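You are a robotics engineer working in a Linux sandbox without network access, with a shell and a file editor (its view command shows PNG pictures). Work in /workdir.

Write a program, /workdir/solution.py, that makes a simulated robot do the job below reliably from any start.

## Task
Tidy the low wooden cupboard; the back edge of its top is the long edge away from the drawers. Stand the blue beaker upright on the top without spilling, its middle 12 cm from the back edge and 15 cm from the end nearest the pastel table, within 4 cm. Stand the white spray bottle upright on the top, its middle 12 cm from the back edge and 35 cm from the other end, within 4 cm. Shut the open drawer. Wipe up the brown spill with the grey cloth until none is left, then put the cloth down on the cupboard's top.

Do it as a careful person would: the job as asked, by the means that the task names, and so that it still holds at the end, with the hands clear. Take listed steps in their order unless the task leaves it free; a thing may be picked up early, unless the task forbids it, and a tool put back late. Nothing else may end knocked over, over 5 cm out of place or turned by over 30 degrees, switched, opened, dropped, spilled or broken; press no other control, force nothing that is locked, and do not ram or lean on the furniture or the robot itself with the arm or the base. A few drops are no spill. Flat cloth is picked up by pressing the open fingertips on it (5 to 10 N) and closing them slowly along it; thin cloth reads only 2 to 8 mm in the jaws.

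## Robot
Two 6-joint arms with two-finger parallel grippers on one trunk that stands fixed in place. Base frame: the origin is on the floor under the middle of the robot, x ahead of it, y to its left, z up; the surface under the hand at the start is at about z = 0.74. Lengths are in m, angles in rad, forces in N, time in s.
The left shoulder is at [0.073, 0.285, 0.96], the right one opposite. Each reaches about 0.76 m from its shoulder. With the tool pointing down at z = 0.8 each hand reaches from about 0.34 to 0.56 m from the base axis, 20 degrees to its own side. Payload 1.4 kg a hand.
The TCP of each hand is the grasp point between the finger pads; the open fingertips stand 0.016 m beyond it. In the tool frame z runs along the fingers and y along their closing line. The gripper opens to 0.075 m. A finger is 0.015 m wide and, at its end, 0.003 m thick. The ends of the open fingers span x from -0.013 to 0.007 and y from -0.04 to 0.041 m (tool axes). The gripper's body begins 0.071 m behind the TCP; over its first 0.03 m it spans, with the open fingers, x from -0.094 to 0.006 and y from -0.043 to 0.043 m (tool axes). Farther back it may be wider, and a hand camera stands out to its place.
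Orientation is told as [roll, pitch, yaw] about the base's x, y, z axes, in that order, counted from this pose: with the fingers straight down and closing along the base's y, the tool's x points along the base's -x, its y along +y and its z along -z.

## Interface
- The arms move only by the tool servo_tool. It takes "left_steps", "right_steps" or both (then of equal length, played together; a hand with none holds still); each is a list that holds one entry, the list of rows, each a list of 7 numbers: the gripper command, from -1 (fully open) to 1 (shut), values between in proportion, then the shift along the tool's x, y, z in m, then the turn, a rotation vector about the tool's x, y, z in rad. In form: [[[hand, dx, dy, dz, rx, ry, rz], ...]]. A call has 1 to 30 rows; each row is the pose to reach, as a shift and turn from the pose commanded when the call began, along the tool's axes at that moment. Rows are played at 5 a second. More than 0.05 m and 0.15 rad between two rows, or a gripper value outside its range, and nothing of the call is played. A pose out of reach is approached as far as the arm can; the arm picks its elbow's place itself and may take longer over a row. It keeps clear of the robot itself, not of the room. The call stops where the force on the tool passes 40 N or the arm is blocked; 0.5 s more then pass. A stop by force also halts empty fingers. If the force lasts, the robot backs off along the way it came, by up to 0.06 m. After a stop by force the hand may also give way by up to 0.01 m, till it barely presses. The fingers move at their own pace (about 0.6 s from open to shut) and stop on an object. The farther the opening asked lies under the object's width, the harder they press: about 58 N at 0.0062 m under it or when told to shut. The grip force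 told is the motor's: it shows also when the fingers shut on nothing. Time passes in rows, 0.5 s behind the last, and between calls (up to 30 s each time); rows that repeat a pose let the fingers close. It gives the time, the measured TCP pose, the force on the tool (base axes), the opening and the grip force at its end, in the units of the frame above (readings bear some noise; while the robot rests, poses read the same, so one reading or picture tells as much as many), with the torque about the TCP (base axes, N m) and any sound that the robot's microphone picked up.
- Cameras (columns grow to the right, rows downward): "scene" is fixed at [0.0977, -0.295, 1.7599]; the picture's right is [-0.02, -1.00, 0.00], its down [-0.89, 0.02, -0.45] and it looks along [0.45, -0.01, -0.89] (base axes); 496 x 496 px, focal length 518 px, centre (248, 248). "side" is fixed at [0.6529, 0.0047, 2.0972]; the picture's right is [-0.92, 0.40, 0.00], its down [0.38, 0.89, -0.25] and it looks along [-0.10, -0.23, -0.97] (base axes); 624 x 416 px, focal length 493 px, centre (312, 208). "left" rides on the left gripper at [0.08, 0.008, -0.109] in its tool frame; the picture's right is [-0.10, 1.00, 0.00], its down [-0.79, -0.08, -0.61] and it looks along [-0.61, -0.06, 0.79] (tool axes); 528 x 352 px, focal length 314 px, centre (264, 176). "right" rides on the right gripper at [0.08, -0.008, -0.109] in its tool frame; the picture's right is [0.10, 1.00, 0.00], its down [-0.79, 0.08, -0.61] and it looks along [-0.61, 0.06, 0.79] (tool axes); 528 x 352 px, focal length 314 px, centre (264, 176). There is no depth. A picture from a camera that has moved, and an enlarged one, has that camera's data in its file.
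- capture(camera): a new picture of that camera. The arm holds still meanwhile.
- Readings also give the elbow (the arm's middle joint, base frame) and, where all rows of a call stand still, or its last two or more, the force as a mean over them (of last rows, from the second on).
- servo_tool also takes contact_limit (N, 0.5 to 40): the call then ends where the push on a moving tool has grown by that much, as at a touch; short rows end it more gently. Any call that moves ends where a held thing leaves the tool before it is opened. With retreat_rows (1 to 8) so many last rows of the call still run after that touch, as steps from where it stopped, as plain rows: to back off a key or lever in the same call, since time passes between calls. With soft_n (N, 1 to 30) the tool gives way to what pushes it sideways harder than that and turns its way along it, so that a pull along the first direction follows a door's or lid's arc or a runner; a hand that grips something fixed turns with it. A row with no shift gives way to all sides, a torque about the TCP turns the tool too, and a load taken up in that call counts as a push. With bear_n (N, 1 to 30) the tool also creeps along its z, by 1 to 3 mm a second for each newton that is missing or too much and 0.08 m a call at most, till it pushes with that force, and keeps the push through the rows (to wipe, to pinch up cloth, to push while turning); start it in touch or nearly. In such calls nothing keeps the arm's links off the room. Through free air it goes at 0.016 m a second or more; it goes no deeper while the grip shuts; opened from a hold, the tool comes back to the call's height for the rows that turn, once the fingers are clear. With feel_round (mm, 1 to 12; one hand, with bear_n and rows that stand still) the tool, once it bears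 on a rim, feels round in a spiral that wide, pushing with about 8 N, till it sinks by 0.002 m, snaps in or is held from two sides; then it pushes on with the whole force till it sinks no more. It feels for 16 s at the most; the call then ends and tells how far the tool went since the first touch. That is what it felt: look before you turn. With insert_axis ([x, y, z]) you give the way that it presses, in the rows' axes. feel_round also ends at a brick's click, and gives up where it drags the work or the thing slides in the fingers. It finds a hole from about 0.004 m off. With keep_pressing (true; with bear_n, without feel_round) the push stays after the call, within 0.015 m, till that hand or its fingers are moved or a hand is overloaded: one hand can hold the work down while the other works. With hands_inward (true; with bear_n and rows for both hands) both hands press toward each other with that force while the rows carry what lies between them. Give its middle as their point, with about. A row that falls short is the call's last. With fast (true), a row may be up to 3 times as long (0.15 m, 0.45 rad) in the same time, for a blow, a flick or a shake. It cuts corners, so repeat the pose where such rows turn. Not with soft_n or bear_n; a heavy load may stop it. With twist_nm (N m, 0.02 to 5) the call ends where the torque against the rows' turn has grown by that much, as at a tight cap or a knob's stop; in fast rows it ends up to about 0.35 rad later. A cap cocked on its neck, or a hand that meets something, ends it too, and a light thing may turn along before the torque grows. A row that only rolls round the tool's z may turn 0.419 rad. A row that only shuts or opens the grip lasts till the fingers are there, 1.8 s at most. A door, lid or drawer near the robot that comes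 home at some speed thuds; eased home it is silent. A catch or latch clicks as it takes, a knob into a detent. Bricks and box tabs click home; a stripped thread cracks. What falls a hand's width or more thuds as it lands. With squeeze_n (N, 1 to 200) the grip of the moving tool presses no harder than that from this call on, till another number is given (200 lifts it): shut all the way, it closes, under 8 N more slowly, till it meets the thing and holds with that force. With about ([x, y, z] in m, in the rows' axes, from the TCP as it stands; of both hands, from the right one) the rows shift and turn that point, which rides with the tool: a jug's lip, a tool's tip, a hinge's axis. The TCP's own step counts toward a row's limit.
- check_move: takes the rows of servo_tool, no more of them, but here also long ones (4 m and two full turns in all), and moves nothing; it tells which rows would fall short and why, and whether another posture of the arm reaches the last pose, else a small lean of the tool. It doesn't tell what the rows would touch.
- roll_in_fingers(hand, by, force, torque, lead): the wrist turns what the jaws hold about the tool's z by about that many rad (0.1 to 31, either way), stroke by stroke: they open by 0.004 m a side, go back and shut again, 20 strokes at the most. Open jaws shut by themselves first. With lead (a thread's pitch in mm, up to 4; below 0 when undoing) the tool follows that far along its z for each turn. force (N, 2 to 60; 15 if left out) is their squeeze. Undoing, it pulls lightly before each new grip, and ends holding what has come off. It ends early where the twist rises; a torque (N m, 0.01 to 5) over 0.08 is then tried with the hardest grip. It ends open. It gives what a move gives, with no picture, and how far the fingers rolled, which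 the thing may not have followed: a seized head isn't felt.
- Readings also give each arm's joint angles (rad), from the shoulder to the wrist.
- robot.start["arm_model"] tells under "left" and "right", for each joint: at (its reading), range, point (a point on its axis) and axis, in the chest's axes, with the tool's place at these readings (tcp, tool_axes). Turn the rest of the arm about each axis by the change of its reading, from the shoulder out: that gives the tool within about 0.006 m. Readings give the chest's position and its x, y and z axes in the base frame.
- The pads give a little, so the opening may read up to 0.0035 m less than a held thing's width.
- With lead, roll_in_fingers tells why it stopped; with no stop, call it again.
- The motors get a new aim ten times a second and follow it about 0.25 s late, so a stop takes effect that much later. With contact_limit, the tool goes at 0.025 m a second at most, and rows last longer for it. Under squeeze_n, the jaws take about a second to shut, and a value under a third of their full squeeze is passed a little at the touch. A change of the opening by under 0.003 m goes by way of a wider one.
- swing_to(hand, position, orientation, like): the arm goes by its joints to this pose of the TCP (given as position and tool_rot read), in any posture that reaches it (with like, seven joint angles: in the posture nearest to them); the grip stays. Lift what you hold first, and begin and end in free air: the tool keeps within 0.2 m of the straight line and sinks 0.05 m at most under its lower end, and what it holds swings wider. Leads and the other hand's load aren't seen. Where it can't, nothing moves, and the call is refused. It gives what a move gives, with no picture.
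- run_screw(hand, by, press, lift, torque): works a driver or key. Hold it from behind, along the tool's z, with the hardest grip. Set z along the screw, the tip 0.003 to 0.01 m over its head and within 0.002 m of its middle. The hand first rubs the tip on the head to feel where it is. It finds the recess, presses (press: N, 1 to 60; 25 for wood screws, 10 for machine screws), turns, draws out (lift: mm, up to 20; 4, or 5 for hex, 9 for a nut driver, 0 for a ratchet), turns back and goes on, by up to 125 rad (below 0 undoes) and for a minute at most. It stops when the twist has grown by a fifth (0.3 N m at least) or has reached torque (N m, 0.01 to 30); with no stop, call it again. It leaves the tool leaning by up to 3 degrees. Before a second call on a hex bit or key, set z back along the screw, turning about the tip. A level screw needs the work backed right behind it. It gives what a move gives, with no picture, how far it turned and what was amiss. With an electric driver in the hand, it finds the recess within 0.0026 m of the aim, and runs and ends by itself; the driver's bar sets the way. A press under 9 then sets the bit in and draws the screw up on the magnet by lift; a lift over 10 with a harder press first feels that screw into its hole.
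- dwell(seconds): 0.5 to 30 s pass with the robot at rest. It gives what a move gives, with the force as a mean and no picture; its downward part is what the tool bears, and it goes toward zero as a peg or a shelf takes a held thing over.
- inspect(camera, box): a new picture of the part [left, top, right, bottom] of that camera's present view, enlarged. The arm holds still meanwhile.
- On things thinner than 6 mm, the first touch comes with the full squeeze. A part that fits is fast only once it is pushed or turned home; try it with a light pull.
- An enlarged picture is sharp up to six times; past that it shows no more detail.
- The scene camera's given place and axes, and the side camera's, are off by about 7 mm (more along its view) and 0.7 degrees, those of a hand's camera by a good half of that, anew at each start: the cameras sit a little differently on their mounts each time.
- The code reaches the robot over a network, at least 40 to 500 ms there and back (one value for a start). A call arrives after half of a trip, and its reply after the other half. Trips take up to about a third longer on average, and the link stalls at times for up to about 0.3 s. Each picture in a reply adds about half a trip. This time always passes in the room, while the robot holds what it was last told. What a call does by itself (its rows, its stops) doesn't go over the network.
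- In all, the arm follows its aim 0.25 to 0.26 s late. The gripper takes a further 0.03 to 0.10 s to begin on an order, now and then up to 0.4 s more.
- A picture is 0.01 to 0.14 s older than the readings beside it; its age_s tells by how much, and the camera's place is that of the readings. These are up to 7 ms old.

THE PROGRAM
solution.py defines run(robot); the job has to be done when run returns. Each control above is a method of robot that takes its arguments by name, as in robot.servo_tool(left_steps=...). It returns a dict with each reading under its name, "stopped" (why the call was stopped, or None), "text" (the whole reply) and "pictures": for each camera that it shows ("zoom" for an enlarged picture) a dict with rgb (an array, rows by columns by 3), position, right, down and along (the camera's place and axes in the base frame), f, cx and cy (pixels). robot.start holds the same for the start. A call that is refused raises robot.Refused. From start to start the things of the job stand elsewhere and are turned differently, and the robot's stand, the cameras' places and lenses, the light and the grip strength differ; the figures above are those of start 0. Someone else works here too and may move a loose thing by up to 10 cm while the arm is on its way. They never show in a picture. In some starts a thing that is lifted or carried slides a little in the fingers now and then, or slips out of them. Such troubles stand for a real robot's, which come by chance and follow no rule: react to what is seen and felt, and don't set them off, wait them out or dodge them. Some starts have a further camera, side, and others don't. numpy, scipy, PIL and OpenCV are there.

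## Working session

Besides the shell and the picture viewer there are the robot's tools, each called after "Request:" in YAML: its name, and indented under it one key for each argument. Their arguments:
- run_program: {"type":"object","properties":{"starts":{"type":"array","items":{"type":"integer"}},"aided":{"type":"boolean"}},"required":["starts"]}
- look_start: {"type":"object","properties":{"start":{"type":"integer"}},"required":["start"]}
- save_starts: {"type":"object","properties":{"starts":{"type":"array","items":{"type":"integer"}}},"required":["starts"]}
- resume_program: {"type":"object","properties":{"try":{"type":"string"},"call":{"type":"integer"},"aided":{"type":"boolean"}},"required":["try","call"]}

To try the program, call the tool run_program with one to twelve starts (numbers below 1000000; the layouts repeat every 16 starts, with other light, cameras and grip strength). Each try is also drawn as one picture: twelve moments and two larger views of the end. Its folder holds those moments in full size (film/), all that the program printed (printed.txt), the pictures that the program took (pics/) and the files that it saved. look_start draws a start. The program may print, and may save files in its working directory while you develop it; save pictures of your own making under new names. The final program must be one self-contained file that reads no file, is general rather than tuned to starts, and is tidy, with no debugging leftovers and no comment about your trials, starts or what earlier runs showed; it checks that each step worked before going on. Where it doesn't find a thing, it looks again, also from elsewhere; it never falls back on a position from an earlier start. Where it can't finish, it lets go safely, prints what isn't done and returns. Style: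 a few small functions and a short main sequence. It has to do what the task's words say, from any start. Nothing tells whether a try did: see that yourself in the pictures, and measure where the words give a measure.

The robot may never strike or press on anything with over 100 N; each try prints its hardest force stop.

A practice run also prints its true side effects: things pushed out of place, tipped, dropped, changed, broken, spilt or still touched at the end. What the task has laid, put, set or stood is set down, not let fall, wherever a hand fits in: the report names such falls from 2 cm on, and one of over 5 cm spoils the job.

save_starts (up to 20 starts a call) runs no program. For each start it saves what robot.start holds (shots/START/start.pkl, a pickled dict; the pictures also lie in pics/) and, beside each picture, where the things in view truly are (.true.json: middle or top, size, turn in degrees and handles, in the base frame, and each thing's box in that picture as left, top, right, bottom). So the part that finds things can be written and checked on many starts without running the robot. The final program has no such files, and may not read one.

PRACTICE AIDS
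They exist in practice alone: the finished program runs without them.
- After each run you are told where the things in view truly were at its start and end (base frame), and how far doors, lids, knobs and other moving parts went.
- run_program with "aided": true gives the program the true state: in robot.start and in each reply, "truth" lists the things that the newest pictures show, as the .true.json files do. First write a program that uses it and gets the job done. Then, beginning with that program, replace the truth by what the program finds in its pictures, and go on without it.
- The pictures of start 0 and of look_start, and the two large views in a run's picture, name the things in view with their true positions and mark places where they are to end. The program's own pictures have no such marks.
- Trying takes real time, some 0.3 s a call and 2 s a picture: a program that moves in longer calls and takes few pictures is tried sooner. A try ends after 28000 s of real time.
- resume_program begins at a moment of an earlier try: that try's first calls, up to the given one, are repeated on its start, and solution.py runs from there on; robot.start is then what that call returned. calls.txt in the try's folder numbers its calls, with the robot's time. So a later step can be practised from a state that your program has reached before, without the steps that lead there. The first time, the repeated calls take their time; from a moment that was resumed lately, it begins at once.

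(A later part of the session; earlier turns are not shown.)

```bash
cd /workdir; ls runs | tail -15; wc -l dev/p*.py; cat dev/p5_steps.py
```

```text
042_start26
042_start50
042_start67
043_start160
043_start161
043_start162
043_start163
043_start164
043_start165
043_start166
043_start168
043_start169
043_start170
043_start173
043_start175
  235 dev/p1_model.py
  203 dev/p2_arm.py
  246 dev/p3_see.py
  117 dev/p4_look.py
  388 dev/p5_steps.py
   40 dev/pnp.py
 1229 total


# ---------------------------------------------------------------- standing the beaker and the bottle

def rim_pinch(frame, yaw, tilt, wall, _):
    """Tool poses that pinch the beaker's left or right wall at the rim, and how good they are."""
    depth = np.minimum(0.024, 0.05 / np.tan(tilt))
    tip = np.column_stack([np.minimum(0.031 * tilt - 0.018, 0.011), np.copysign(0.043, wall), 0.13 - depth, np.ones(len(yaw))])
    tips = (pose(frame[:3, 3], yaw) @ tip[..., None])[:, :3, 0]
    return tip_at(tips, yaw, tilt), -0.02 * (tilt - 0.45) ** 2


def shoulder_grip(frame, yaw, tilt, depth, height):
    """Level tool poses that grip the bottle under its head, and how good they are: its flat sides hold best."""
    turn = yaw - bearing(frame[:3, 0])
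    long, wide = (np.interp(height, BODY[:, 0], BODY[:, k]) for k in (1, 2))
    half = np.hypot(long * np.sin(turn), wide * np.cos(turn))
    tangent = np.abs((long ** 2 - wide ** 2) * np.sin(turn) * np.cos(turn)) / half
    tools = tip_at(frame[:3, 3] + depth[:, None] * heading(yaw) + height[:, None] * UP, yaw, tilt)
    x, y, z = (place(np.linalg.inv(tools) @ frame, np.vstack([TRIGGER, HEEL])) - TIP).transpose(2, 0, 1)
    head = np.max([half[:, None] - np.abs(y), z, (1.05 * z - x - 0.015) / 1.45], 0).min(1)
    margins = np.minimum([OPEN / 2 - half, depth - tangent, head], 0.014)
    return tools, 2 * margins.min(0) + margins.mean(0) - 0.03 * np.sin(turn) ** 2 - 0.1 * (tilt - 1.62) ** 2


# low and high bound what poses takes after the yaw; far, near and away are the hand's stand-offs (up, back).
Grasp = namedtuple('Grasp', 'poses low high height weight gaps release tapers far near away goal')
GRASPS = {'beaker': Grasp(rim_pinch, low=(0.1, -1, 0), high=(1.35, 1, 0), height=0.12, weight=4.5,
                          gaps=(0.0015, 0.027), release=OPEN, tapers=False,
                          far=(0, 0.13), near=(0.025, 0.04), away=(0.07, 0), goal=(END - 0.15, BACK - 0.12, 0)),
          'bottle': Grasp(shoulder_grip, low=(1.45, 0.006, 0.135), high=(1.8, 0.02, 0.166), height=0.16, weight=10.0,
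                          gaps=(0.022, 0.062), release=0.024, tapers=True,
                          far=(0, 0.135), near=(0, 0.075), away=(0, 0.07), goal=(0.35 - END, BACK - 0.12, 0))}
Carry = namedtuple('Carry', 'value arm choice way')
LIFT = 0.025


def backed(tools, up, back):
    return shifted(tools, up * UP - back * tools[..., :3, 2])


def detour(cell, name, shift):
    """The shift half way along a carry that keeps a thing clear of the others."""
    for bow in (0, 0.04, -0.04, 0.08, -0.08):
        half = shift / 2 + bow * cell.top[:3, 1]
        line = cell.things[name][:3, 3] + np.vstack([np.linspace(0 * half, half, 8), np.linspace(half, shift, 8)])
        if clearance(np.column_stack([line + LIFT * UP, np.full(16, 0.055)]), cell.boxes(name)) > 0:
            return half
    return shift / 2


def plan_carry(arm, name, frame, like=None):
    """The best way to look at a thing, take it, carry it to its goal and leave it."""
    cell, grasp, side, start = arm.cell, GRASPS[name], arm.side, frame[:3, 3]
    shift = place(cell.top, grasp.goal) - cell.things[name][:3, 3]
    half, obstacles = detour(cell, name, shift), arm.obstacles(name)
    first, last = bearing(start - SHOULDER[side]), bearing(start + shift - SHOULDER[side])
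    axis = start - arm.offset / 2             # the thing truly stands between where scene and hand show it

    def ways(p):
        take, quality = grasp.poses(frame, first + p[:, 0], *p[:, 3:].T)
        turn, short = last + p[:, 1] - first - p[:, 0], p[:, 2:3] * heading(last)
        over, leave = (pose(axis + by - part * short, part * turn) @ shifted(take, -axis)
                       for by, part in ((half, 0.5), (shift, 1)))
        way = [backed(take, *grasp.far), backed(take, *grasp.near), take,
               *shifted(np.array([take, over, leave]), LIFT * UP), leave, backed(leave, *grasp.away)]
        return np.stack(way, 1), quality

    def value(p):
        way, quality = ways(p)
        postures = inverse(side, way[:, 3:6])
        loaded = slack(postures + give(side, postures, (grasp.weight + 1) * UP)).reshape(len(p), -1).min(1)
        elbow = postures[:, 2].reshape(len(p), -1).min(1)
        return (np.minimum(way_room(side, way, OPEN, obstacles), 0.03) + quality - 0.3 * np.maximum(0.03 - loaded, 0)
                - 0.15 * np.maximum(0.85 - elbow, 0) ** 2 - 0.01 * (p[:, :2] ** 2).sum(1) - 20 * p[:, 2] ** 2)

    low, high = np.array([(-0.9, -0.9, 0, *grasp.low), (0.9, 0.9, 0.015, *grasp.high)])
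    if like is not None:
        low, high = np.clip([like - 0.2 * (high - low), like + 0.2 * (high - low)], low, high)
    worth, choice = best(value, low, high, cell.rng, 250, 10)
    way = ways(choice[None])[0]  #DBG
    say('plan', name, side, round(worth, 4), choice, 'turn', round(np.degrees(first + choice[0] - bearing(frame[:3, 0])) % 360), 'room', way_room(side, way, OPEN, obstacles), 'elbow', inverse(side, way)[:, 2].round(2))  #DBG
    return Carry(worth, arm, choice, ways(choice[None])[0][0])


def feasible(*plans):
    plan = max(plans, key=lambda each: each.value)
    if plan.value < -0.3:
        raise Trouble('out of reach')
    return plan


def approach(cell, name):
    """Bring the better hand close to a thing, till its camera shows it where expected; the plan from there on."""
    plan = feasible(*(plan_carry(arm, name, shifted(cell.things[name], arm.offset)) for arm in cell.arms))
    arm = plan.arm
    arm.travel(inverse(arm.side, plan.way[0])[0])
    for look in range(4):
        expected, far = shifted(cell.things[name], arm.offset), plan.way[0]
        frame = sight(arm, name, 0.025 if look else 0.055)
        if apart(frame, expected) > 0.065:
            break
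        plan = feasible(plan_carry(arm, name, frame, plan.choice))
        if look and apart(frame, expected) < 0.015:
            return plan
        arm.move(far, plan.way[0])
        arm.settle(plan.way[1])
    raise Trouble(f'the {name} has been moved')


def check_hold(arm, name, least, most):
    if not least < arm.reading('finger_gap') < most:
        raise Trouble(f'the {name} is not in the fingers')


def carry(arm, name, way):
    """Lift, carry and set down in one call. What tapers is first lifted on the spot, to let it settle in the fingers."""
    grasp = GRASPS[name]
    bear, rest = grasp.weight * UP, 0 * UP
    check_hold(arm, name, *grasp.gaps)
    if grasp.tapers:
        arm.stroke(way[0], (way[1], bear, 8), (way[0], rest, 8))
        check_hold(arm, name, *grasp.gaps)
        slide = max((arm.tool - way[0])[2, 3], 0)
        if slide > 0.05:
            raise Trouble(f'the {name} has slid through the fingers')
        way = shifted(way, slide * UP)
        arm.move(way[0])
    arm.stroke(way[0], (way[1], bear, 6), (way[2], bear, 8), (way[3], bear, 8), (way[4], rest, 8))


def stand(cell, name):
    """Carry a thing low over the top to its goal."""
    plan = approach(cell, name)
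    arm, grasp = plan.arm, GRASPS[name]
    arm.settle(plan.way[1])
    arm.settle(plan.way[2], step=0.012)
    cell.picture(arm.side)  #DBG
    held = np.linalg.inv(arm.tool) @ cell.things[name]
    try:
        arm.grip(0)
        carry(arm, name, plan.way[2:])
        cell.picture(arm.side)  #DBG
    finally:
        cell.things[name] = arm.tool @ held
        arm.relax()
        arm.grip(min(arm.reading('finger_gap') + grasp.release, OPEN))
        arm.move(backed(arm.tool, *grasp.away), step=0.012)


def stands(cell, name, within):
    frame = find(cell, name, partial(spot, name=name))
    say('OFF', name, local(cell.top, frame[:3, 3]) - GRASPS[name].goal)  #DBG
    return apart(frame, cell.top @ pose(GRASPS[name].goal)) < within


# ---------------------------------------------------------------- shutting the drawer

Push = namedtuple('Push', 'value arm way')


def plan_push(arm, span):
    """The best way for the shut fingers to push the drawer home, at a point within this span of its front."""
    cell, side, inward = arm.cell, arm.side, arm.cell.top[:3, 1]
    top = shifted(cell.top, arm.offset / 2 - 0.007 * cell.pushes * UP)
    gaps = cell.drawer * np.array([1, 1, 0.5, 0]) + [0.06, 0, 0, 0]

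    def ways(p):
        tools = []
        for gap in gaps:
            yaw, tilt, roll = (p[:, 5:] + gap / gaps[0] * (p[:, 2:5] - p[:, 5:])).T
            tip = place(top, np.column_stack([p[:, 0], np.full(len(p), FRONT - gap), p[:, 1] - TOP]))
            tool = tool_pose(tip, bearing(inward) + yaw, tilt, roll)
            tools.append(shifted(tool, -TIP[2] * tool[:, :3, 2]))
        return np.stack(tools, 1)

    def value(p):
        way = ways(p)
        room = np.min([way_room(side, way[:, k:k + 1], 0, furniture(top, min(gap, cell.drawer)), fingers=False)
                       for k, gap in enumerate(gaps)], 0)
        postures = inverse(side, way[:, 1:])
        loaded = postures + give(side, postures, 22 * inward)
        bend = np.linalg.norm(forward(side, loaded)[0][:, :3, 2] - way[:, 1:, :3, 2].reshape(-1, 3), axis=1)
        flaws = (0.1 * np.maximum(0.8 - postures[:, 2], 0) ** 2 + 0.2 * np.maximum(-slack(loaded), 0)
                 + 0.2 * np.maximum(0.1 - slack(postures), 0) + 0.1 * np.maximum(bend - 0.3, 0)
                 + 0.03 * ramp(hardness(side, postures, inward), 1100, 3000))
        return (np.minimum(room, 0.03) - 2 * cramped(side, way, 0, 0.02) - flaws.reshape(len(p), -1).max(1)
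                - 0.15 * (p[:, 1] - 0.44) - 0.004 * ((p[:, 2:5] - p[:, 5:]) ** 2).sum(1))

    low, high = (span[0], 0.42, *(-1.2, 0, -2.5) * 2), (span[1], 0.46, *(1.2, 1.5, 2.5) * 2)
    worth, choice = best(value, low, high, cell.rng, 400, 16)
    q = inverse(side, ways(choice[None])); say('plan push', side, round(worth, 4), choice, 'hard', hardness(side, q, inward).round(), 'elbow', q[:, 2].round(2), 'slack', slack(q).round(2), 'bend', np.linalg.norm(forward(side, q + give(side, q, 22 * inward))[0][:, :3, 2] - forward(side, q)[0][:, :3, 2], axis=1).round(2), 'trunk', way_room(side, ways(choice[None]), 0, TRUNK).round(3), 'room', [way_room(side, ways(choice[None])[:, k:k + 1], 0, furniture(top, min(gap, cell.drawer)), fingers=False).round(3)[0].item() for k, gap in enumerate(gaps)])  #DBG
    return Push(worth, arm, ways(choice[None])[0])


def shut_drawer(cell):
    plan = feasible(*(plan_push(arm, span) for arm in cell.arms for span in ((-0.36, 0), (0, 0.36))))
    arm, inward = plan.arm, cell.top[:3, 1]
    arm.travel(inverse(arm.side, plan.way[0])[0], 0)
    arm.settle(plan.way[0])
    cell.pushes += 1
    try:
        cell.latched = arm.press(through(*plan.way, shifted(plan.way[-1], 0.04 * inward)), inward, 28)
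    finally:
        arm.relax()
        arm.move(*[tool for tool in plan.way[:0:-1] if (arm.tool - tool)[:3, 3] @ inward > 0.01], plan.way[0])


def drawer_is_shut(cell):
    if cell.pushes:
        cell.drawer = drawer_gap(cell.picture('scene'), cell.top) or (0 if cell.latched else 0.02)
    else:
        cell.drawer = find(cell, 'open drawer', lambda _, picture: drawer_gap(picture, cell.top))
    return not cell.drawer


# ---------------------------------------------------------------- wiping

Wipe = namedtuple('Wipe', 'value arm pinch rest rub')


def see_cloth(cell, picture):
    """How far each point of FLAT lies inside the cloth, if the picture shows it."""
    depth = cloth_depth(open_view(cell, picture))
    say('cloth', depth.max(), FLAT[np.unravel_index(depth.argmax(), depth.shape)])  #DBG
    if depth.max() > 0.025:
        return depth


def see_spill(cell, picture):
    """Which points of FLAT the spill covers, if the picture shows it."""
    count, labels, sizes, _ = cv2.connectedComponentsWithStats(np.uint8(puddle(open_view(cell, picture))))
    if count > 1:
        return labels == 1 + sizes[1:, cv2.CC_STAT_AREA].argmax()


def wood_at(cell, points):
    """How much these points of the top look like bare wood now."""
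    picture = cell.picture('scene')
    return sample(picture, colours(picture)['wood'], place(cell.top, points[::4, None]))


def plan_wipe(arm, middle, radius, corners):
    """The best tool poses to pinch the cloth near its middle, to put it back, and to rub between the corners."""
    cell, side, obstacles = arm.cell, arm.side, arm.obstacles()
    spots, corners = (place(cell.top, points) + arm.offset / 2 for points in ([middle, cell.cloth_place], corners))

    def ways(p):
        holds = [tip_at(at + p[:, :1] * heading(p[:, 1]), bearing(at - SHOULDER[side]) + p[:, 2], p[:, 3]) for at in spots]
        rubs = [tip_at(corner, bearing(corners.mean(0) - SHOULDER[side]) + p[:, 4], p[:, 5]) for corner in corners]
        return np.stack(holds + rubs, 1)

    def value(p):
        way = ways(p)
        stations = np.concatenate([shifted(way[:, :2], 0.07 * UP), shifted(way, 0.02 * UP)], 1)
        room = way_room(side, stations.reshape(-1, 1, 4, 4), OPEN, obstacles).reshape(len(p), -1).min(1)
        postures = inverse(side, way)
        flaws = (0.05 * np.maximum(0.9 - postures[:, 2], 0) ** 2
                 + 0.3 * np.maximum(0.03 - slack(postures + give(side, postures, -9 * UP)), 0))
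        return (np.minimum(room, 0.015) - 2 * cramped(side, way, OPEN, 0.035) - flaws.reshape(len(p), -1).max(1)
                - (p[:, 2:] - (0, 0.15, 0, 0.15)) ** 2 @ (0.004, 0.02, 0.004, 0.02) - p[:, 0] ** 2)

    worth, choice = best(value, (0, -4, -1.7, 0, -1.7, -0.2), (max(radius - 0.055, 0), 4, 1.7, 1.1, 1.7, 1), cell.rng, 250, 10)
    say('plan wipe', side, round(worth, 4), choice, 'trunk', way_room(side, ways(choice[None]).reshape(-1, 1, 4, 4), OPEN, TRUNK).round(3), 'slack', slack(inverse(side, ways(choice[None]))).round(2), 'elbow', inverse(side, ways(choice[None]))[:, 2].round(2))  #DBG
    return Wipe(worth, arm, *ways(choice[None])[0, :3])


def touch_down(arm, tool, force):
    """Go down onto the top near this pose and press on it; the pose reached."""
    arm.settle(shifted(tool, 0.035 * UP), 0.006)
    arm.press(between(shifted(tool, 0.035 * UP), shifted(tool, -0.05 * UP)), -UP, force)
    return shifted(tool, (arm.tool - tool)[2, 3] * UP)


def pinch_cloth(arm, tool):
    """Press the open fingertips on the cloth and close them slowly along it; the pose in which they did."""
    tool = touch_down(arm, tool, 3)
    arm.stroke(tool, (tool, -8 * UP, 4), (tool, -8 * UP, 22), (tool, 0 * UP, 3), force=-4 * UP,
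               gaps=np.interp(np.arange(29), (6, 22), (OPEN, 0)))
    arm.grip(0)
    return tool


def raster(corners):
    """Points that zigzag over the rectangle of these corners, first one way and then the other."""
    points = []
    for first, second, third, fourth in (corners, corners[[2, 1, 0, 3]]):
        lanes = int(np.linalg.norm(fourth - first) / 0.03) + 2
        for lane, ends in enumerate(zip(np.linspace(first, fourth, lanes), np.linspace(second, third, lanes))):
            points += ends[::-1] if lane % 2 else ends
    return np.array(points)


def reach_cloth(cell, corners):
    """Bring the better hand over the cloth; the plan from there on."""
    depth = find(cell, 'cloth', see_cloth)
    middle = FLAT[depth > 0.9 * depth.max()].mean(0)
    if cell.cloth_place is None:
        away = middle - corners.mean(0)
        cell.cloth_place = np.clip(corners.mean(0) + away * max(0.26 / np.linalg.norm(away), 1),
                                   (0.15 - END, FRONT + 0.14, 0), (END - 0.15, BACK - 0.14, 0))
    plan = feasible(*(plan_wipe(arm, middle, depth.max(), corners) for arm in cell.arms))
    before = wood_at(cell, FLAT[depth > 0.02])
    plan.arm.travel(inverse(plan.arm.side, shifted(plan.pinch, 0.07 * UP))[0])
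    bared = wood_at(cell, FLAT[depth > 0.02]) - before > 0.7
    say('bare', bared.mean())  #DBG
    if bared.mean() > 0.1:
        raise Trouble('the cloth has been moved')
    return plan


def wipe(cell):
    """Rub the cloth over all that is left of the spill, and put it back."""
    middle, half = (cell.stains.min(0) + cell.stains.max(0)) / 2, np.maximum(np.ptp(cell.stains, axis=0) / 2 + 0.02, 0.03)
    corners = middle + half * np.array([(-1, -1, 0), (1, -1, 0), (1, 1, 0), (-1, 1, 0)])
    plan = reach_cloth(cell, corners)
    arm, high = plan.arm, 0.05 * UP
    try:
        level = (pinch_cloth(arm, plan.pinch) - plan.pinch)[2, 3] * UP
        check_hold(arm, 'cloth', 0.0015, OPEN)
        arm.move(shifted(arm.tool, high), shifted(plan.rub, level + high))
        rub = touch_down(arm, shifted(plan.rub, level), 0)
        for point in raster(corners)[1:]:
            check_hold(arm, 'cloth', 0.0015, OPEN)
            arm.rub(shifted(rub, cell.top[:3, :3] @ (point - corners[0])), 5)
        arm.move(shifted(arm.tool, high), shifted(plan.rest, level + high))
        arm.settle(shifted(plan.rest, level + 0.012 * UP), 0.006, 0.01)
    finally:
        arm.relax()
        arm.grip(OPEN)
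        arm.move(shifted(arm.tool, 0.07 * UP))


def is_clean(cell):
    """Whether bare wood shows where the spill was, and the cloth lies on the top."""
    if cell.spill is None:
        cell.spill = find(cell, 'spill', see_spill)
        cell.stains = FLAT[cell.spill]
        return False
    view = flat_view(close_up(cell, place(cell.top, FLAT[grown(cell.spill, 0.09)])), cell.top, cell.boxes())
    cell.stains = FLAT[stains(view) & grown(cell.spill, 0.03) | (cloth_depth(view) > 0) & cell.spill]
    say('stains', len(cell.stains), cell.stains.mean(0) if len(cell.stains) else '')  #DBG
    return not len(cell.stains) and find(cell, 'cloth', see_cloth).any()


# ---------------------------------------------------------------- the job

def placing(name, within):
    return f'stand the {name} at its place', partial(stands, name=name, within=within), partial(stand, name=name)


# A step is (title, check, action); at the end the standing things are checked once more.
STEPS = (placing('beaker', 0.027), placing('bottle', 0.027),
         ('shut the drawer', drawer_is_shut, shut_drawer),
         ('wipe up the spill and put the cloth down', is_clean, wipe),
         placing('beaker', 0.035), placing('bottle', 0.035))


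def achieve(cell, check, action=None, tries=6):
    """Act until a look with both arms out of the way shows the step done."""
    for left in range(tries, -1, -1):
        try:
            park(cell)
            if check(cell):
                return True
            if left:
                spot_all(cell, cell.picture('scene'))
                action(cell)
        except (Trouble, cell.robot.Refused) as trouble:
            print('Trouble:', trouble)
            say('TROUBLE', trouble)  #DBG
        finally:  #DBG
            dump()  #DBG
    return False


def run(robot):
    cell = Cell(robot)
    survey(cell, robot.start['pictures']['scene'])
    if not achieve(cell, sees_cupboard, tries=0):
        print('Not done: the whole job')
        return
    done = {}
    for title, check, action in STEPS:
        say('STEP', title)  #DBG
        done[title] = achieve(cell, check, action)
    for title in done:
        print('Done:' if done[title] else 'Not done:', title)
```

```bash
cd /workdir; cat dev/p2_arm.py
```

```text
# ---------------------------------------------------------------- moving

OPEN = 0.075
TIP = np.array([0.007, 0.0, 0.016])           # the fingers' foremost corner, in the tool's frame


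class Cell:
    """The robot, its newest readings, and what is known of the room."""

    def __init__(self, robot):
        self.robot, self.reply = robot, robot.start
        self.rng = np.random.default_rng(0)
        self.top, self.things = None, {}
        self.drawer, self.pushes, self.latched = 0.0, 0, False
        self.spill = self.stains = self.cloth_place = None
        self.arms = [Arm(self, side) for side in SHOULDER]

    def picture(self, camera):
        reply = self.robot.capture(camera=camera)
        note(self, camera, reply['pictures'][camera], reply)  #DBG
        return reply['pictures'][camera]

    def boxes(self, but=None):
        return [(frame, *bounds(name)) for name, frame in self.things.items() if name != but]


class Arm:
    """One arm. Its joints are soft, so it is told to go beyond where it shall be."""

    def __init__(self, cell, side):
        self.cell, self.side, self.gap, self.parked = cell, side, OPEN, False
        self.told, self.trim = self.posture, np.zeros(6)
        self.offset = np.zeros(3)             # from where the scene camera sees a place to where this arm reads it
        self.aim = self.told  #DBG

    def reading(self, name):
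        return self.cell.reply[f'{self.side}_{name}']

    @property
    def tool(self):
        result = pose(self.reading('position'))
        result[:3, :3] = Rotation.from_euler('xyz', self.reading('tool_rot')).as_matrix() * [-1, 1, -1]
        return result

    @property
    def posture(self):
        joints, sign = self.reading('joint angles'), 1 if self.side == 'right' else -1
        return np.array([sign * joints[0], joints[1], joints[3], joints[4], sign * (np.pi / 2 - joints[5]), sign * joints[6]])

    def obstacles(self, but=None):
        cell = self.cell
        other = next(arm for arm in cell.arms if arm is not self)
        frame = pose(SHOULDER[other.side], other.posture[0])
        centres = local(frame, arm_balls(other.side, other.posture, OPEN)[0, :, :3])
        room = [(shifted(box, self.offset), *corners) for box, *corners in cell.boxes(but) + furniture(cell.top, cell.drawer)]
        return room + TRUNK + [(frame, centres.min(0) - 0.05, centres.max(0) + 0.05)]

    def send(self, rows, gaps):
        """Command up to 30 postures in one call; False if the robot stopped on the way."""
        steps = np.linalg.inv(forward(self.side, self.told)[0]) @ forward(self.side, rows)[0]
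        table = np.column_stack([np.clip(1 - 2 * np.broadcast_to(gaps, len(rows)) / OPEN, -1, 1), steps[:, :3, 3],
                                 Rotation.from_matrix(steps[:, :3, :3]).as_rotvec()])
        self.cell.reply = self.cell.robot.servo_tool(**{self.side + '_steps': [table.tolist()]})
        self.show(self.told, rows, self.aim, '')  #DBG
        self.told = self.posture if self.cell.reply['stopped'] else rows[-1]
        return not self.cell.reply['stopped']

    def play(self, postures, step=0.03, force=(0, 0, 0)):
        """Go through postures that begin with the present one; False if the robot stopped on the way."""
        self.aim = postures[-1]  #DBG
        told = postures + self.trim + give(self.side, postures, force)
        told = thinned(self.side, told + np.linspace(1, 0, len(told))[:, None] * (self.told - told[0]), step)
        return all(self.send(told[first:first + 30], self.gap) for first in range(0, len(told), 30))

    def stroke(self, start, *legs, force=np.zeros(3), gaps=None):
        """One call of legs (pose, force to exert, rows); the aim leads the hand by what the joints yield."""
        rows = []
        for end, push, count in legs:
            way = between(start, end)
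            for part in np.arange(1, count + 1) / count:
                posture = inverse(self.side, way[round(part * (len(way) - 1))])
                rows.append((posture + self.trim + give(self.side, posture, force + part * (push - force)))[0])
            start, force = end, push
        self.aim = posture[0]  #DBG
        return self.send(np.array(rows), self.gap if gaps is None else gaps)

    def move(self, *corners, step=0.02):
        if not self.play(inverse(self.side, through(self.tool, *corners)), step):
            raise Trouble(f'the {self.side} arm was stopped: {self.cell.reply["stopped"]}')

    def settle(self, target, within=0.003, step=0.02):
        """Move to a pose, and make up for how far the joints stay behind."""
        for attempt in range(4):
            if apart(self.tool, target) > within:
                self.trim += 0.8 * bool(attempt) * (inverse(self.side, target)[0] - self.posture)
                self.move(target, step=step)

    def relax(self):
        """Stop pushing."""
        self.play(inverse(self.side, between(self.tool, self.tool)))

    def press(self, way, direction, limit):
        """Follow a way, pushing harder where held up, until the force passes the limit; True if a catch clicks first."""
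        depth, force = way[:, :3, 3] @ direction, 0
        while force <= limit:
            before = self.tool[:3, 3] @ direction
            aim = way[min(np.searchsorted(depth, before + 0.012), len(way) - 1)]
            self.play(inverse(self.side, between(self.tool, aim)), 0.008, force * direction)
            if 'click' in str(self.cell.reply.get('heard')):
                return True
            if 'leant' in self.cell.reply['text']:
                raise Trouble(f'the {self.side} arm leans on something')
            if self.tool[:3, 3] @ direction - before < 0.004:
                force += 3
        return False

    def rub(self, target, force):
        """Slide to a pose, pressing down, and make up for how far friction holds the hand back."""
        for attempt in range(2):
            missing = (target - self.tool)[:3, 3] * (1, 1, 0)
            if np.linalg.norm(missing) > 0.008:
                way = between(self.tool, shifted(target, attempt * missing))
                self.play(inverse(self.side, way), 0.02, force * (0.4 * missing / np.linalg.norm(missing) - UP))

    def grip(self, gap):
        self.gap = gap
        self.send([self.told], gap)
        return self.reading('finger_gap')

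    def travel(self, goal, gap=OPEN):
        """Go to a posture, well clear of everything."""
        self.gap, self.parked = gap, False
        ends, obstacles = np.array([self.posture, goal]), self.obstacles()

        def room(postures):
            return clearance(arm_balls(self.side, postures, self.gap), obstacles)

        tight = room(ends) - 0.003

        def free(postures):
            gone = np.abs(postures[:, None] - ends).max(-1)
            return room(postures) > np.minimum((tight + 0.06 * np.maximum(gone - 0.15, 0)).min(1), 0.055)

        corners = route(*ends, free, self.cell.rng)
        self.told, self.trim = self.posture, np.zeros(6)
        if not self.play(np.concatenate([sweep(a, b, 0.005) for a, b in zip(corners, corners[1:])])):
            raise Trouble(f'the {self.side} arm was stopped: {self.cell.reply["stopped"]}')

    def show(self, before, rows, goal, tag):  #DBG
        r = self.cell.reply  #DBG
        err = (1000 * (self.tool[:3, 3] - forward(self.side, goal)[0][0, :3, 3])).round()  #DBG
        MOVES.append((self.side, before, np.array(rows), goal, self.posture, None, self.reading('force'), self.reading('moment'), r['stopped']))  #DBG
        say('   ', self.side[0], len(rows), 't', r['time'], self.reading('position'), 'err', err, 'F', self.reading('force'), 'gap', self.reading('finger_gap'), 'q', self.posture.round(2), 'lag', (1000 * (self.posture - rows[-1])).round(), tag or '', r['stopped'] or '', [l for l in r['text'].split('\n') if not l.startswith(('left', 'right', 'chest', 'time'))] or '')  #DBG


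def thinned(side, postures, step):
    """Evenly spread postures of a dense way, no farther apart than a row may be."""
    way = forward(side, postures)[0]
    shifts = np.linalg.norm(np.diff(way[:, :3, 3], axis=0), axis=1)
    turns = Rotation.from_matrix(way[1:, :3, :3] @ way[:-1, :3, :3].transpose(0, 2, 1)).magnitude()
    length = np.append(0, np.cumsum(np.maximum(shifts, 0.3 * turns) / step + 1e-9))
    marks = np.linspace(0, length[-1], int(length[-1]) + 2)[1:]
    return np.column_stack([np.interp(marks, length, joint) for joint in postures.T])


def best(value, low, high, rng, count=400, rounds=8):
    """The highest value and its parameters between low and high: sampled, then narrowed down."""
    tried = rng.uniform(low, high, (4 * count, len(low)))
    values = value(tried)
    for spread in np.geomspace(0.1, 0.004, rounds):
        order = np.argsort(-values)[:max(count // 15, 10)]
        base, one, other = tried[rng.choice(order, (3, count))]
        fresh = np.clip(base + 0.6 * (one - other) + rng.normal(0, spread, base.shape) * np.subtract(high, low), low, high)
        tried, values = np.vstack([tried[order], fresh]), np.append(values[order], value(fresh))
    return values.max(), tried[values.argmax()]


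def way_room(side, ways, gap, obstacles, fingers=True):
    """For each way (poses in a row), the least clearance along it; far below zero where it is out of reach."""
    postures = inverse(side, ways).reshape(len(ways), -1, 6)
    room = slack(postures).min(1)
    room[np.abs(np.diff(postures, axis=1)).max((1, 2), initial=0) > 1.2] = -9
    good = room > 0
    room -= 1
    if good.any():
        balls = arm_balls(side, postures[good].reshape(-1, 6), gap, fingers)
        room[good] = clearance(balls, obstacles).reshape(good.sum(), -1).min(1)
    return room


def cramped(side, ways, gap, margin):
    """For each way, how much nearer than the margin it comes to the trunk; close to that the robot stops short."""
    room = way_room(side, ways.reshape(-1, 1, 4, 4), gap, TRUNK).reshape(len(ways), -1).min(1)
    return np.maximum(margin - room, 0)


def tip_at(position, yaw, tilt, roll=0.0):
    """The tool pose that has the fingers' foremost corner at this position."""
    result = tool_pose(position, yaw, tilt, roll)
    result[..., :3, 3] -= result[..., :3, :3] @ TIP
    return result
```

```bash
cd /workdir; cat dev/p4_look.py; cat dev/p1_model.py
```

```text
# ---------------------------------------------------------------- looking

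# Postures, but for the yaw.
FOLDED, HELD_OUT, LOOKOUT = (-0.75, 2.0, 0.75, 0, 0), (1.0, 1.6, -1.0, 0, 0), (-0.3, 1.7, 1.35, 0, 0)


def hidden(picture, balls, points):
    """For each posture's balls, the share of the points that they hide from a camera."""
    rays = points - picture['position']
    rays /= np.linalg.norm(rays, axis=1, keepdims=True)
    centres = balls[..., :3] - picture['position']
    misses = (centres ** 2).sum(-1)[..., None] - (centres @ rays.T) ** 2
    return (misses < (balls[..., 3:] + 0.02) ** 2).any(-2).mean(-1)


def park(cell):
    """Rest the arms, folded or else held out low, clear of everything and where they hide least from the scene camera."""
    points = np.vstack([place(cell.top, np.mgrid[-END:END:19j, FRONT:BACK:9j, 0:0.15:2j].reshape(3, -1).T),
                        *(place(frame, np.linspace(low, high, 60)) for frame, low, high in cell.boxes())])
    postures = np.array([(yaw, *bends) for bends in (FOLDED, HELD_OUT) for yaw in np.linspace(-2.2, 2.2, 23)])
    for arm in cell.arms:
        if not arm.parked:
            balls = arm_balls(arm.side, postures, OPEN)
            cost = (hidden(cell.robot.start['pictures']['scene'], balls, points) + (clearance(balls, arm.obstacles()) < 0.06)
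                    + 0.004 * np.abs(postures[:, 0] - arm.posture[0]) + 0.15 * (postures[:, 1] > 0))
            arm.travel(postures[cost.argmin()])
            arm.parked = True


def close_up(cell, points):
    """An enlarged picture of the part of the scene that shows these points."""
    picture = cell.robot.start['pictures']['scene']
    pixels, size = project(picture, points), picture['rgb'].shape[1::-1]
    box = [*np.clip(pixels.min(0), 0, np.subtract(size, 20)), *np.clip(pixels.max(0), 20, size)]
    reply = cell.robot.inspect(camera='scene', box=[int(edge) for edge in box])
    note(cell, 'zoom', reply['pictures']['zoom'], reply)  #DBG
    return reply['pictures']['zoom']


def views(cell):
    """Pictures of the cupboard's top from one place after another, each with how far its camera may be turned off."""
    yield cell.picture('scene'), 0
    if 'side' in cell.robot.start['pictures']:
        yield cell.picture('side'), 0.025
    targets = place(cell.top, [(END - 0.15, 0, 0), (0.15 - END, 0, 0)])
    for arm, target in sorted(product(cell.arms, targets), key=lambda pair: np.linalg.norm(pair[1] - SHOULDER[pair[0].side])):
        posture = np.array([bearing(target - SHOULDER[arm.side]), *LOOKOUT])
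        if slack(posture) > 0 and clearance(arm_balls(arm.side, posture, OPEN), arm.obstacles()) > 0.05:
            arm.travel(posture)
            picture = cell.picture(arm.side)
            park(cell)
            yield picture, 0.12


def find(cell, name, finder):
    """What the finder makes out in the first view that shows it."""
    for picture, span in views(cell):
        picture = aligned(picture, cell.top, span, cell.rng) if span else picture
        found = picture and finder(cell, picture)
        if found is not None:
            return found
    raise Trouble(f'the {name} is not to be seen')


def open_view(cell, picture):
    """The colours over the top, but for where the robot or a thing stands in the way."""
    balls = np.vstack([arm_balls(arm.side, arm.posture, OPEN)[0] for arm in cell.arms])
    arms = [(pose(ball[:3]), [-0.7 * ball[3]] * 3, [0.7 * ball[3]] * 3) for ball in balls]
    return flat_view(picture, cell.top, cell.boxes() + TRUNK[:1] + arms)


def spot(cell, picture, name):
    """Note and return a thing's frame, if the picture shows it standing on the top."""
    rough = search(picture, name, cell.top)
    frame, match = fit(picture, name, rough, (0.015, 0.015, 0, 0, 0, 0.3), cell.rng, rough[:3, 3])
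    say('spot', name, round(match, 2), local(cell.top, frame[:3, 3]))  #DBG
    if match > 0.14:
        cell.things[name] = frame
        return frame


def spot_all(cell, picture):
    for name in SHAPES:
        spot(cell, picture, name)


def survey(cell, picture):
    """Note where the cupboard, its drawer and the things on it are; True if the cupboard shows well."""
    top, match = find_top(picture, cell.rng)
    if match > 0.15 or cell.top is None:
        cell.top = top
        cell.drawer = drawer_gap(picture, top) or cell.drawer
        spot_all(cell, picture)
    return match > 0.15


def sees_cupboard(cell):
    return any(survey(cell, picture) for picture, _ in views(cell))


def sight(arm, name, span):
    """A thing's frame as this arm reads places, from the hand's camera; the scene tells if the thing has been moved."""
    cell, known = arm.cell, arm.cell.things[name]
    spot(cell, cell.picture('scene'), name)
    picture = cell.picture(arm.side)
    for seen in [cell.things[name], known] if apart(cell.things[name], known) > 0.015 else [known]:
        frame = shifted(seen, arm.offset)
        pivot = frame[:3, 3] + GRASPS[name].height * UP
        fitted, match = fit(picture, name, frame, (span, span, span, 0.12, 0.12, 0.2), cell.rng, pivot)
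        offset = arm.offset + place(fitted, local(frame, pivot)) - pivot
        say('sight', name, round(match, 2), offset - arm.offset, np.degrees(Rotation.from_matrix(fitted[:3, :3] @ frame[:3, :3].T).as_rotvec()).round(1), 'MOVED' * (seen is not known))  #DBG
        if match > 0.14 and np.linalg.norm(offset) < 0.065:
            cell.things[name], arm.offset = seen, offset
            return shifted(seen, offset)
    raise Trouble(f'the {name} is not where it was')
"""Tidy the low cupboard: stand the beaker and the spray bottle at their places, shut the drawer, wipe up the spill.

Things are found by fitting their shapes to the pictures. Moves are planned with a model of the soft arms.
Each step is repeated until a fresh picture shows it done; see STEPS and run at the end.
"""
from collections import namedtuple
from functools import partial
from itertools import product

import cv2
import numpy as np
from scipy.spatial.transform import Rotation

UP = np.array([0.0, 0.0, 1.0])
TOP = 0.74                                    # height of the cupboard's top
END, BACK, FRONT = 0.45, 0.235, -0.235        # its edges in its own frame: x to the right, y to the back
DRAWER_HIGH = 0.48                            # height of the drawer's upper edge


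class Trouble(Exception):
    """A step did not work out."""


# ---------------------------------------------------------------- poses (4 x 4, base frame)

def pose(position, yaw=0.0):
    return tool_pose(position, yaw, np.pi)


def tool_pose(position, yaw, tilt, roll=0.0):
    """The fingers lean out from straight down by tilt, toward the heading yaw."""
    angles = np.stack(np.broadcast_arrays(yaw, np.pi - tilt, roll), -1)
    result = np.tile(np.eye(4), angles.shape[:-1] + (1, 1))
    result[..., :3, :3] = Rotation.from_euler('ZYZ', angles).as_matrix()
    result[..., :3, 3] = position
    return result


def place(frame, points):
    origin = frame[:3, 3] if frame.ndim == 2 else frame[:, None, :3, 3]
    return np.asarray(points, float) @ frame[..., :3, :3].swapaxes(-1, -2) + origin


def local(frame, points):
    return (np.asarray(points, float) - frame[:3, 3]) @ frame[:3, :3]


def shifted(frame, shift):
    result = frame.copy()
    result[..., :3, 3] += shift
    return result


def turned(frame, pivot, spins):
    """A frame turned about a point by each of the rotation vectors."""
    result = pose(pivot, np.zeros(len(spins)))
    result[:, :3, :3] = Rotation.from_rotvec(spins).as_matrix()
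    return result @ shifted(frame, -pivot)


def apart(one, other):
    return np.linalg.norm(one[:3, 3] - other[:3, 3])


def heading(angle):
    return np.stack([np.cos(angle), np.sin(angle), 0 * angle], -1)


def bearing(vector):
    return np.arctan2(vector[1], vector[0])


def between(start, end):
    """Closely spaced poses on the straight way from start to end."""
    shift = end[:3, 3] - start[:3, 3]
    spin = Rotation.from_matrix(end[:3, :3] @ start[:3, :3].T).as_rotvec()
    count = int(max(np.linalg.norm(shift) / 0.004, np.linalg.norm(spin) / 0.015)) + 2
    parts = np.linspace(0, 1, count)[:, None]
    way = np.tile(start, (count, 1, 1))
    way[:, :3, :3] = Rotation.from_rotvec(parts * spin).as_matrix() @ start[:3, :3]
    way[:, :3, 3] += parts * shift
    return way


def through(*corners):
    return np.concatenate([between(a, b) for a, b in zip(corners, corners[1:])])


# ---------------------------------------------------------------- the arm's model
# A posture is (yaw, shoulder, elbow, wrist pitch, wrist bend, roll), alike for both arms.

SHOULDER = {'left': np.array([0.06, 0.3, 0.96]), 'right': np.array([0.06, -0.3, 0.96])}
HUB, UPPER, FORE, KINK, WRIST, HAND, CRANK = 0.02, 0.264, 0.2522, 0.2402, 0.074, 0.1663, 0.044
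LOWEST = np.array([-2.5, -1.45, KINK + 0.2, -1.48, -1.45, -1.98])
HIGHEST = np.array([2.5, 2.0, 2.95, 1.48, 1.45, 1.98])
STIFFNESS = np.array([80.0, 80.0, 80.0, 10.0, 10.0, 10.0])    # N m per rad
BODY_BALLS = np.array([[-0.044, 0, -0.125, 0.034], [-0.085, 0, -0.09, 0.022], [0.085, 0, -0.117, 0.02],
                       [0.05, 0, -0.118, 0.012], [0.015, 0, -0.118, 0.012]]
                      + [[x, y, -0.075, 0.017] for x in (-0.008, -0.044, -0.08) for y in (-0.03, 0, 0.03)])
FINGER_BALLS = np.array([[0, 0.002, 0.01, 0.007], [-0.002, 0.004, -0.008, 0.009], [-0.016, 0.004, -0.008, 0.009],
                         [-0.004, 0.009, -0.03, 0.012], [-0.036, 0.009, -0.03, 0.012], [-0.007, 0.014, -0.053, 0.015],
                         [-0.044, 0.014, -0.053, 0.015], [-0.08, 0.008, -0.055, 0.013]])


def forward(side, postures):
    """The tool poses of postures, and balls (x, y, z, radius) that cover the arm's links."""
    yaw, shoulder, elbow, pitch, bend, roll = np.atleast_2d(postures).T[..., None]
    out, across = heading(yaw[:, 0]), heading(yaw[:, 0] + np.pi / 2)

    def link(angle):
        return np.sin(angle) * out + np.cos(angle) * UP

    root = SHOULDER[side] + HUB * out
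    knee = root + UPPER * link(shoulder)
    wrist = knee + FORE * link(shoulder + elbow - KINK)
    along, under = link(shoulder + elbow + pitch), link(shoulder + elbow + pitch + np.pi / 2)
    centre = wrist + WRIST * along
    z = np.cos(bend) * along + np.sin(bend) * across
    x = np.cos(roll) * under + np.sin(roll) * np.cross(z, under)
    tools = np.tile(np.eye(4), (len(z), 1, 1))
    tools[:, :3] = np.stack([x, np.cross(z, x), z, centre + HAND * z + CRANK * x], -1)
    bracket = knee + 0.06 * link(shoulder + elbow - np.pi / 2)
    balls = [(root + t * (knee - root), 0.035) for t in (0.5, 0.75)] + [(knee, 0.05)]
    balls += [(bracket + t * (wrist - bracket), 0.042) for t in np.linspace(0, 1, 6)]
    balls += [(centre, 0.04), (centre - 0.055 * under, 0.04)]
    return tools, np.stack([np.column_stack([c, np.full(len(c), r)]) for c, r in balls], 1)


def inverse(side, tools):
    """The postures for tool poses; for those out of reach, the elbow is stretched."""
    x, _, z, position = np.reshape(tools, (-1, 4, 4))[:, :3].transpose(2, 0, 1)
    centre = position - HAND * z - CRANK * x - SHOULDER[side]
    yaw = bearing(centre.T)
    out, across = heading(yaw), heading(yaw + np.pi / 2)
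    lean = (np.arctan2((z * out).sum(1), z[:, 2]) + 1) % (2 * np.pi) - 1
    far, high = (centre * out).sum(1) - HUB - WRIST * np.sin(lean), centre[:, 2] - WRIST * np.cos(lean)
    cosine = (far ** 2 + high ** 2 - UPPER ** 2 - FORE ** 2) / (2 * UPPER * FORE)
    fold = np.arccos(np.clip(cosine, -1, 1))
    shoulder = np.arctan2(far, high) - np.arctan2(FORE * np.sin(fold), UPPER + FORE * cosine)
    under = np.cos(lean)[:, None] * out - np.sin(lean)[:, None] * UP
    roll = np.arctan2((x * np.cross(z, under)).sum(1), (x * under).sum(1))
    bend = np.arcsin(np.clip((z * across).sum(1), -1, 1))
    return np.column_stack([yaw, shoulder, fold + KINK, lean - shoulder - fold - KINK, bend, roll])


def slack(postures):
    """How far the nearest joint is from its limit."""
    return np.minimum(postures - LOWEST, HIGHEST - postures).min(-1)


def jacobian(side, postures):
    tips = np.stack([forward(side, postures + 1e-4 * joint)[0][:, :3, 3] for joint in np.eye(7, 6)], -1)
    return (tips[..., :-1] - tips[..., -1:]) / 1e-4


def give(side, postures, force):
    """How far the soft joints yield to a force on the tool."""
    return np.asarray(force, float) @ jacobian(side, postures) / STIFFNESS


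def hardness(side, postures, direction):
    """The force per metre with which the tool resists a shift in this direction."""
    levers = jacobian(side, postures)
    return np.linalg.norm(np.linalg.inv(levers / STIFFNESS @ levers.swapaxes(1, 2) + 1e-7 * np.eye(3)) @ direction, axis=1)


def arm_balls(side, postures, gap, fingers=True):
    """Balls that cover the arm and its hand, for each posture."""
    tools, links = forward(side, postures)
    finger = FINGER_BALLS[FINGER_BALLS[:, 2] < (1 if fingers else -0.05)] + [0, gap / 2, 0, 0]
    hand = np.tile(np.vstack([BODY_BALLS, finger, finger * [1, -1, 1, 1]]), (len(tools), 1, 1))
    hand[..., :3] = hand[..., :3] @ tools[:, :3, :3].transpose(0, 2, 1) + tools[:, None, :3, 3]
    return np.concatenate([links, hand], 1)


# ---------------------------------------------------------------- keeping clear
# An obstacle is (frame, lowest corner, highest corner).

TRUNK = [(np.eye(4), (-0.08, -0.425, 0.805), (0.17, 0.425, 0.855)),
         (np.eye(4), (-0.09, -0.09, 0.0), (0.09, 0.09, 0.81)),
         (np.eye(4), (-0.075, -0.04, 0.85), (0.005, 0.04, 1.6))]


def furniture(top, drawer):
    """The cupboard with its handles and drawer, and the bounds of the free room around it."""
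    high = DRAWER_HIGH - TOP
    return [(top, (-END, FRONT, -TOP), (END, BACK, 0)),
            (top, (-0.055, FRONT - 0.048, -0.22), (0.055, FRONT, -0.04)),
            (top, (-END, FRONT - drawer, -TOP), (END, FRONT, high)),
            (top, (-0.095, FRONT - drawer - 0.048, -0.37), (0.095, FRONT, -0.35)),
            (top, (-2, -2, -TOP), (-END - 0.2, 2, 2)),
            (top, (-2, BACK + 0.2, -TOP), (2, 2, 2)),
            (top, (END + 0.15, -2, -TOP), (2, 2, 0.2))]


def clearance(balls, obstacles):
    """For each posture's balls, the least distance to any obstacle."""
    least = np.full(balls.shape[:-1], np.inf)
    for frame, low, high in obstacles:
        points = local(frame, balls[..., :3])
        outside = np.maximum(low - points, points - high)
        least = np.minimum(least, np.linalg.norm(np.maximum(outside, 0), axis=-1) + np.minimum(outside.max(-1), 0))
    return (least - balls[..., 3]).min(-1)


def sweep(start, end, step=0.05):
    return np.linspace(start, end, int(np.abs(end - start).max() / step) + 2)


def route(start, end, free, rng):
    """Corner postures of a free way from start to end: two trees grow toward each other."""
    trees = ([[start]], [[end]])
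    target = end
    for turn in range(1500):
        tips = []
        for tree in trees if turn % 2 else trees[::-1]:
            branch = min(tree, key=lambda b: np.abs(b[-1] - target).sum())
            line = sweep(branch[-1], target)
            target = line[max(np.argmin(np.append(free(line), False)) - 1, 0)]
            tips.append(branch + [target])
            tree.append(tips[-1])
        if np.allclose(tips[0][-1], tips[1][-1]):
            first, second = tips if turn % 2 else tips[::-1]
            return shortened(first + second[::-1], free)
        target = np.clip(rng.uniform(-0.3, 1.3) * (end - start) + start + rng.normal(0, 0.7, 6), LOWEST + 0.1, HIGHEST - 0.1)
    raise Trouble('no free way for the arm')


def shortened(corners, free):
    line = np.concatenate([sweep(a, b, 0.2) for a, b in zip(corners, corners[1:])])
    kept = [0]
    while kept[-1] < len(line) - 1:
        ends = range(len(line) - 1, kept[-1] + 1, -1)
        kept.append(next((k for k in ends if free(sweep(line[kept[-1]], line[k])).all()), kept[-1] + 1))
    return line[kept]
```

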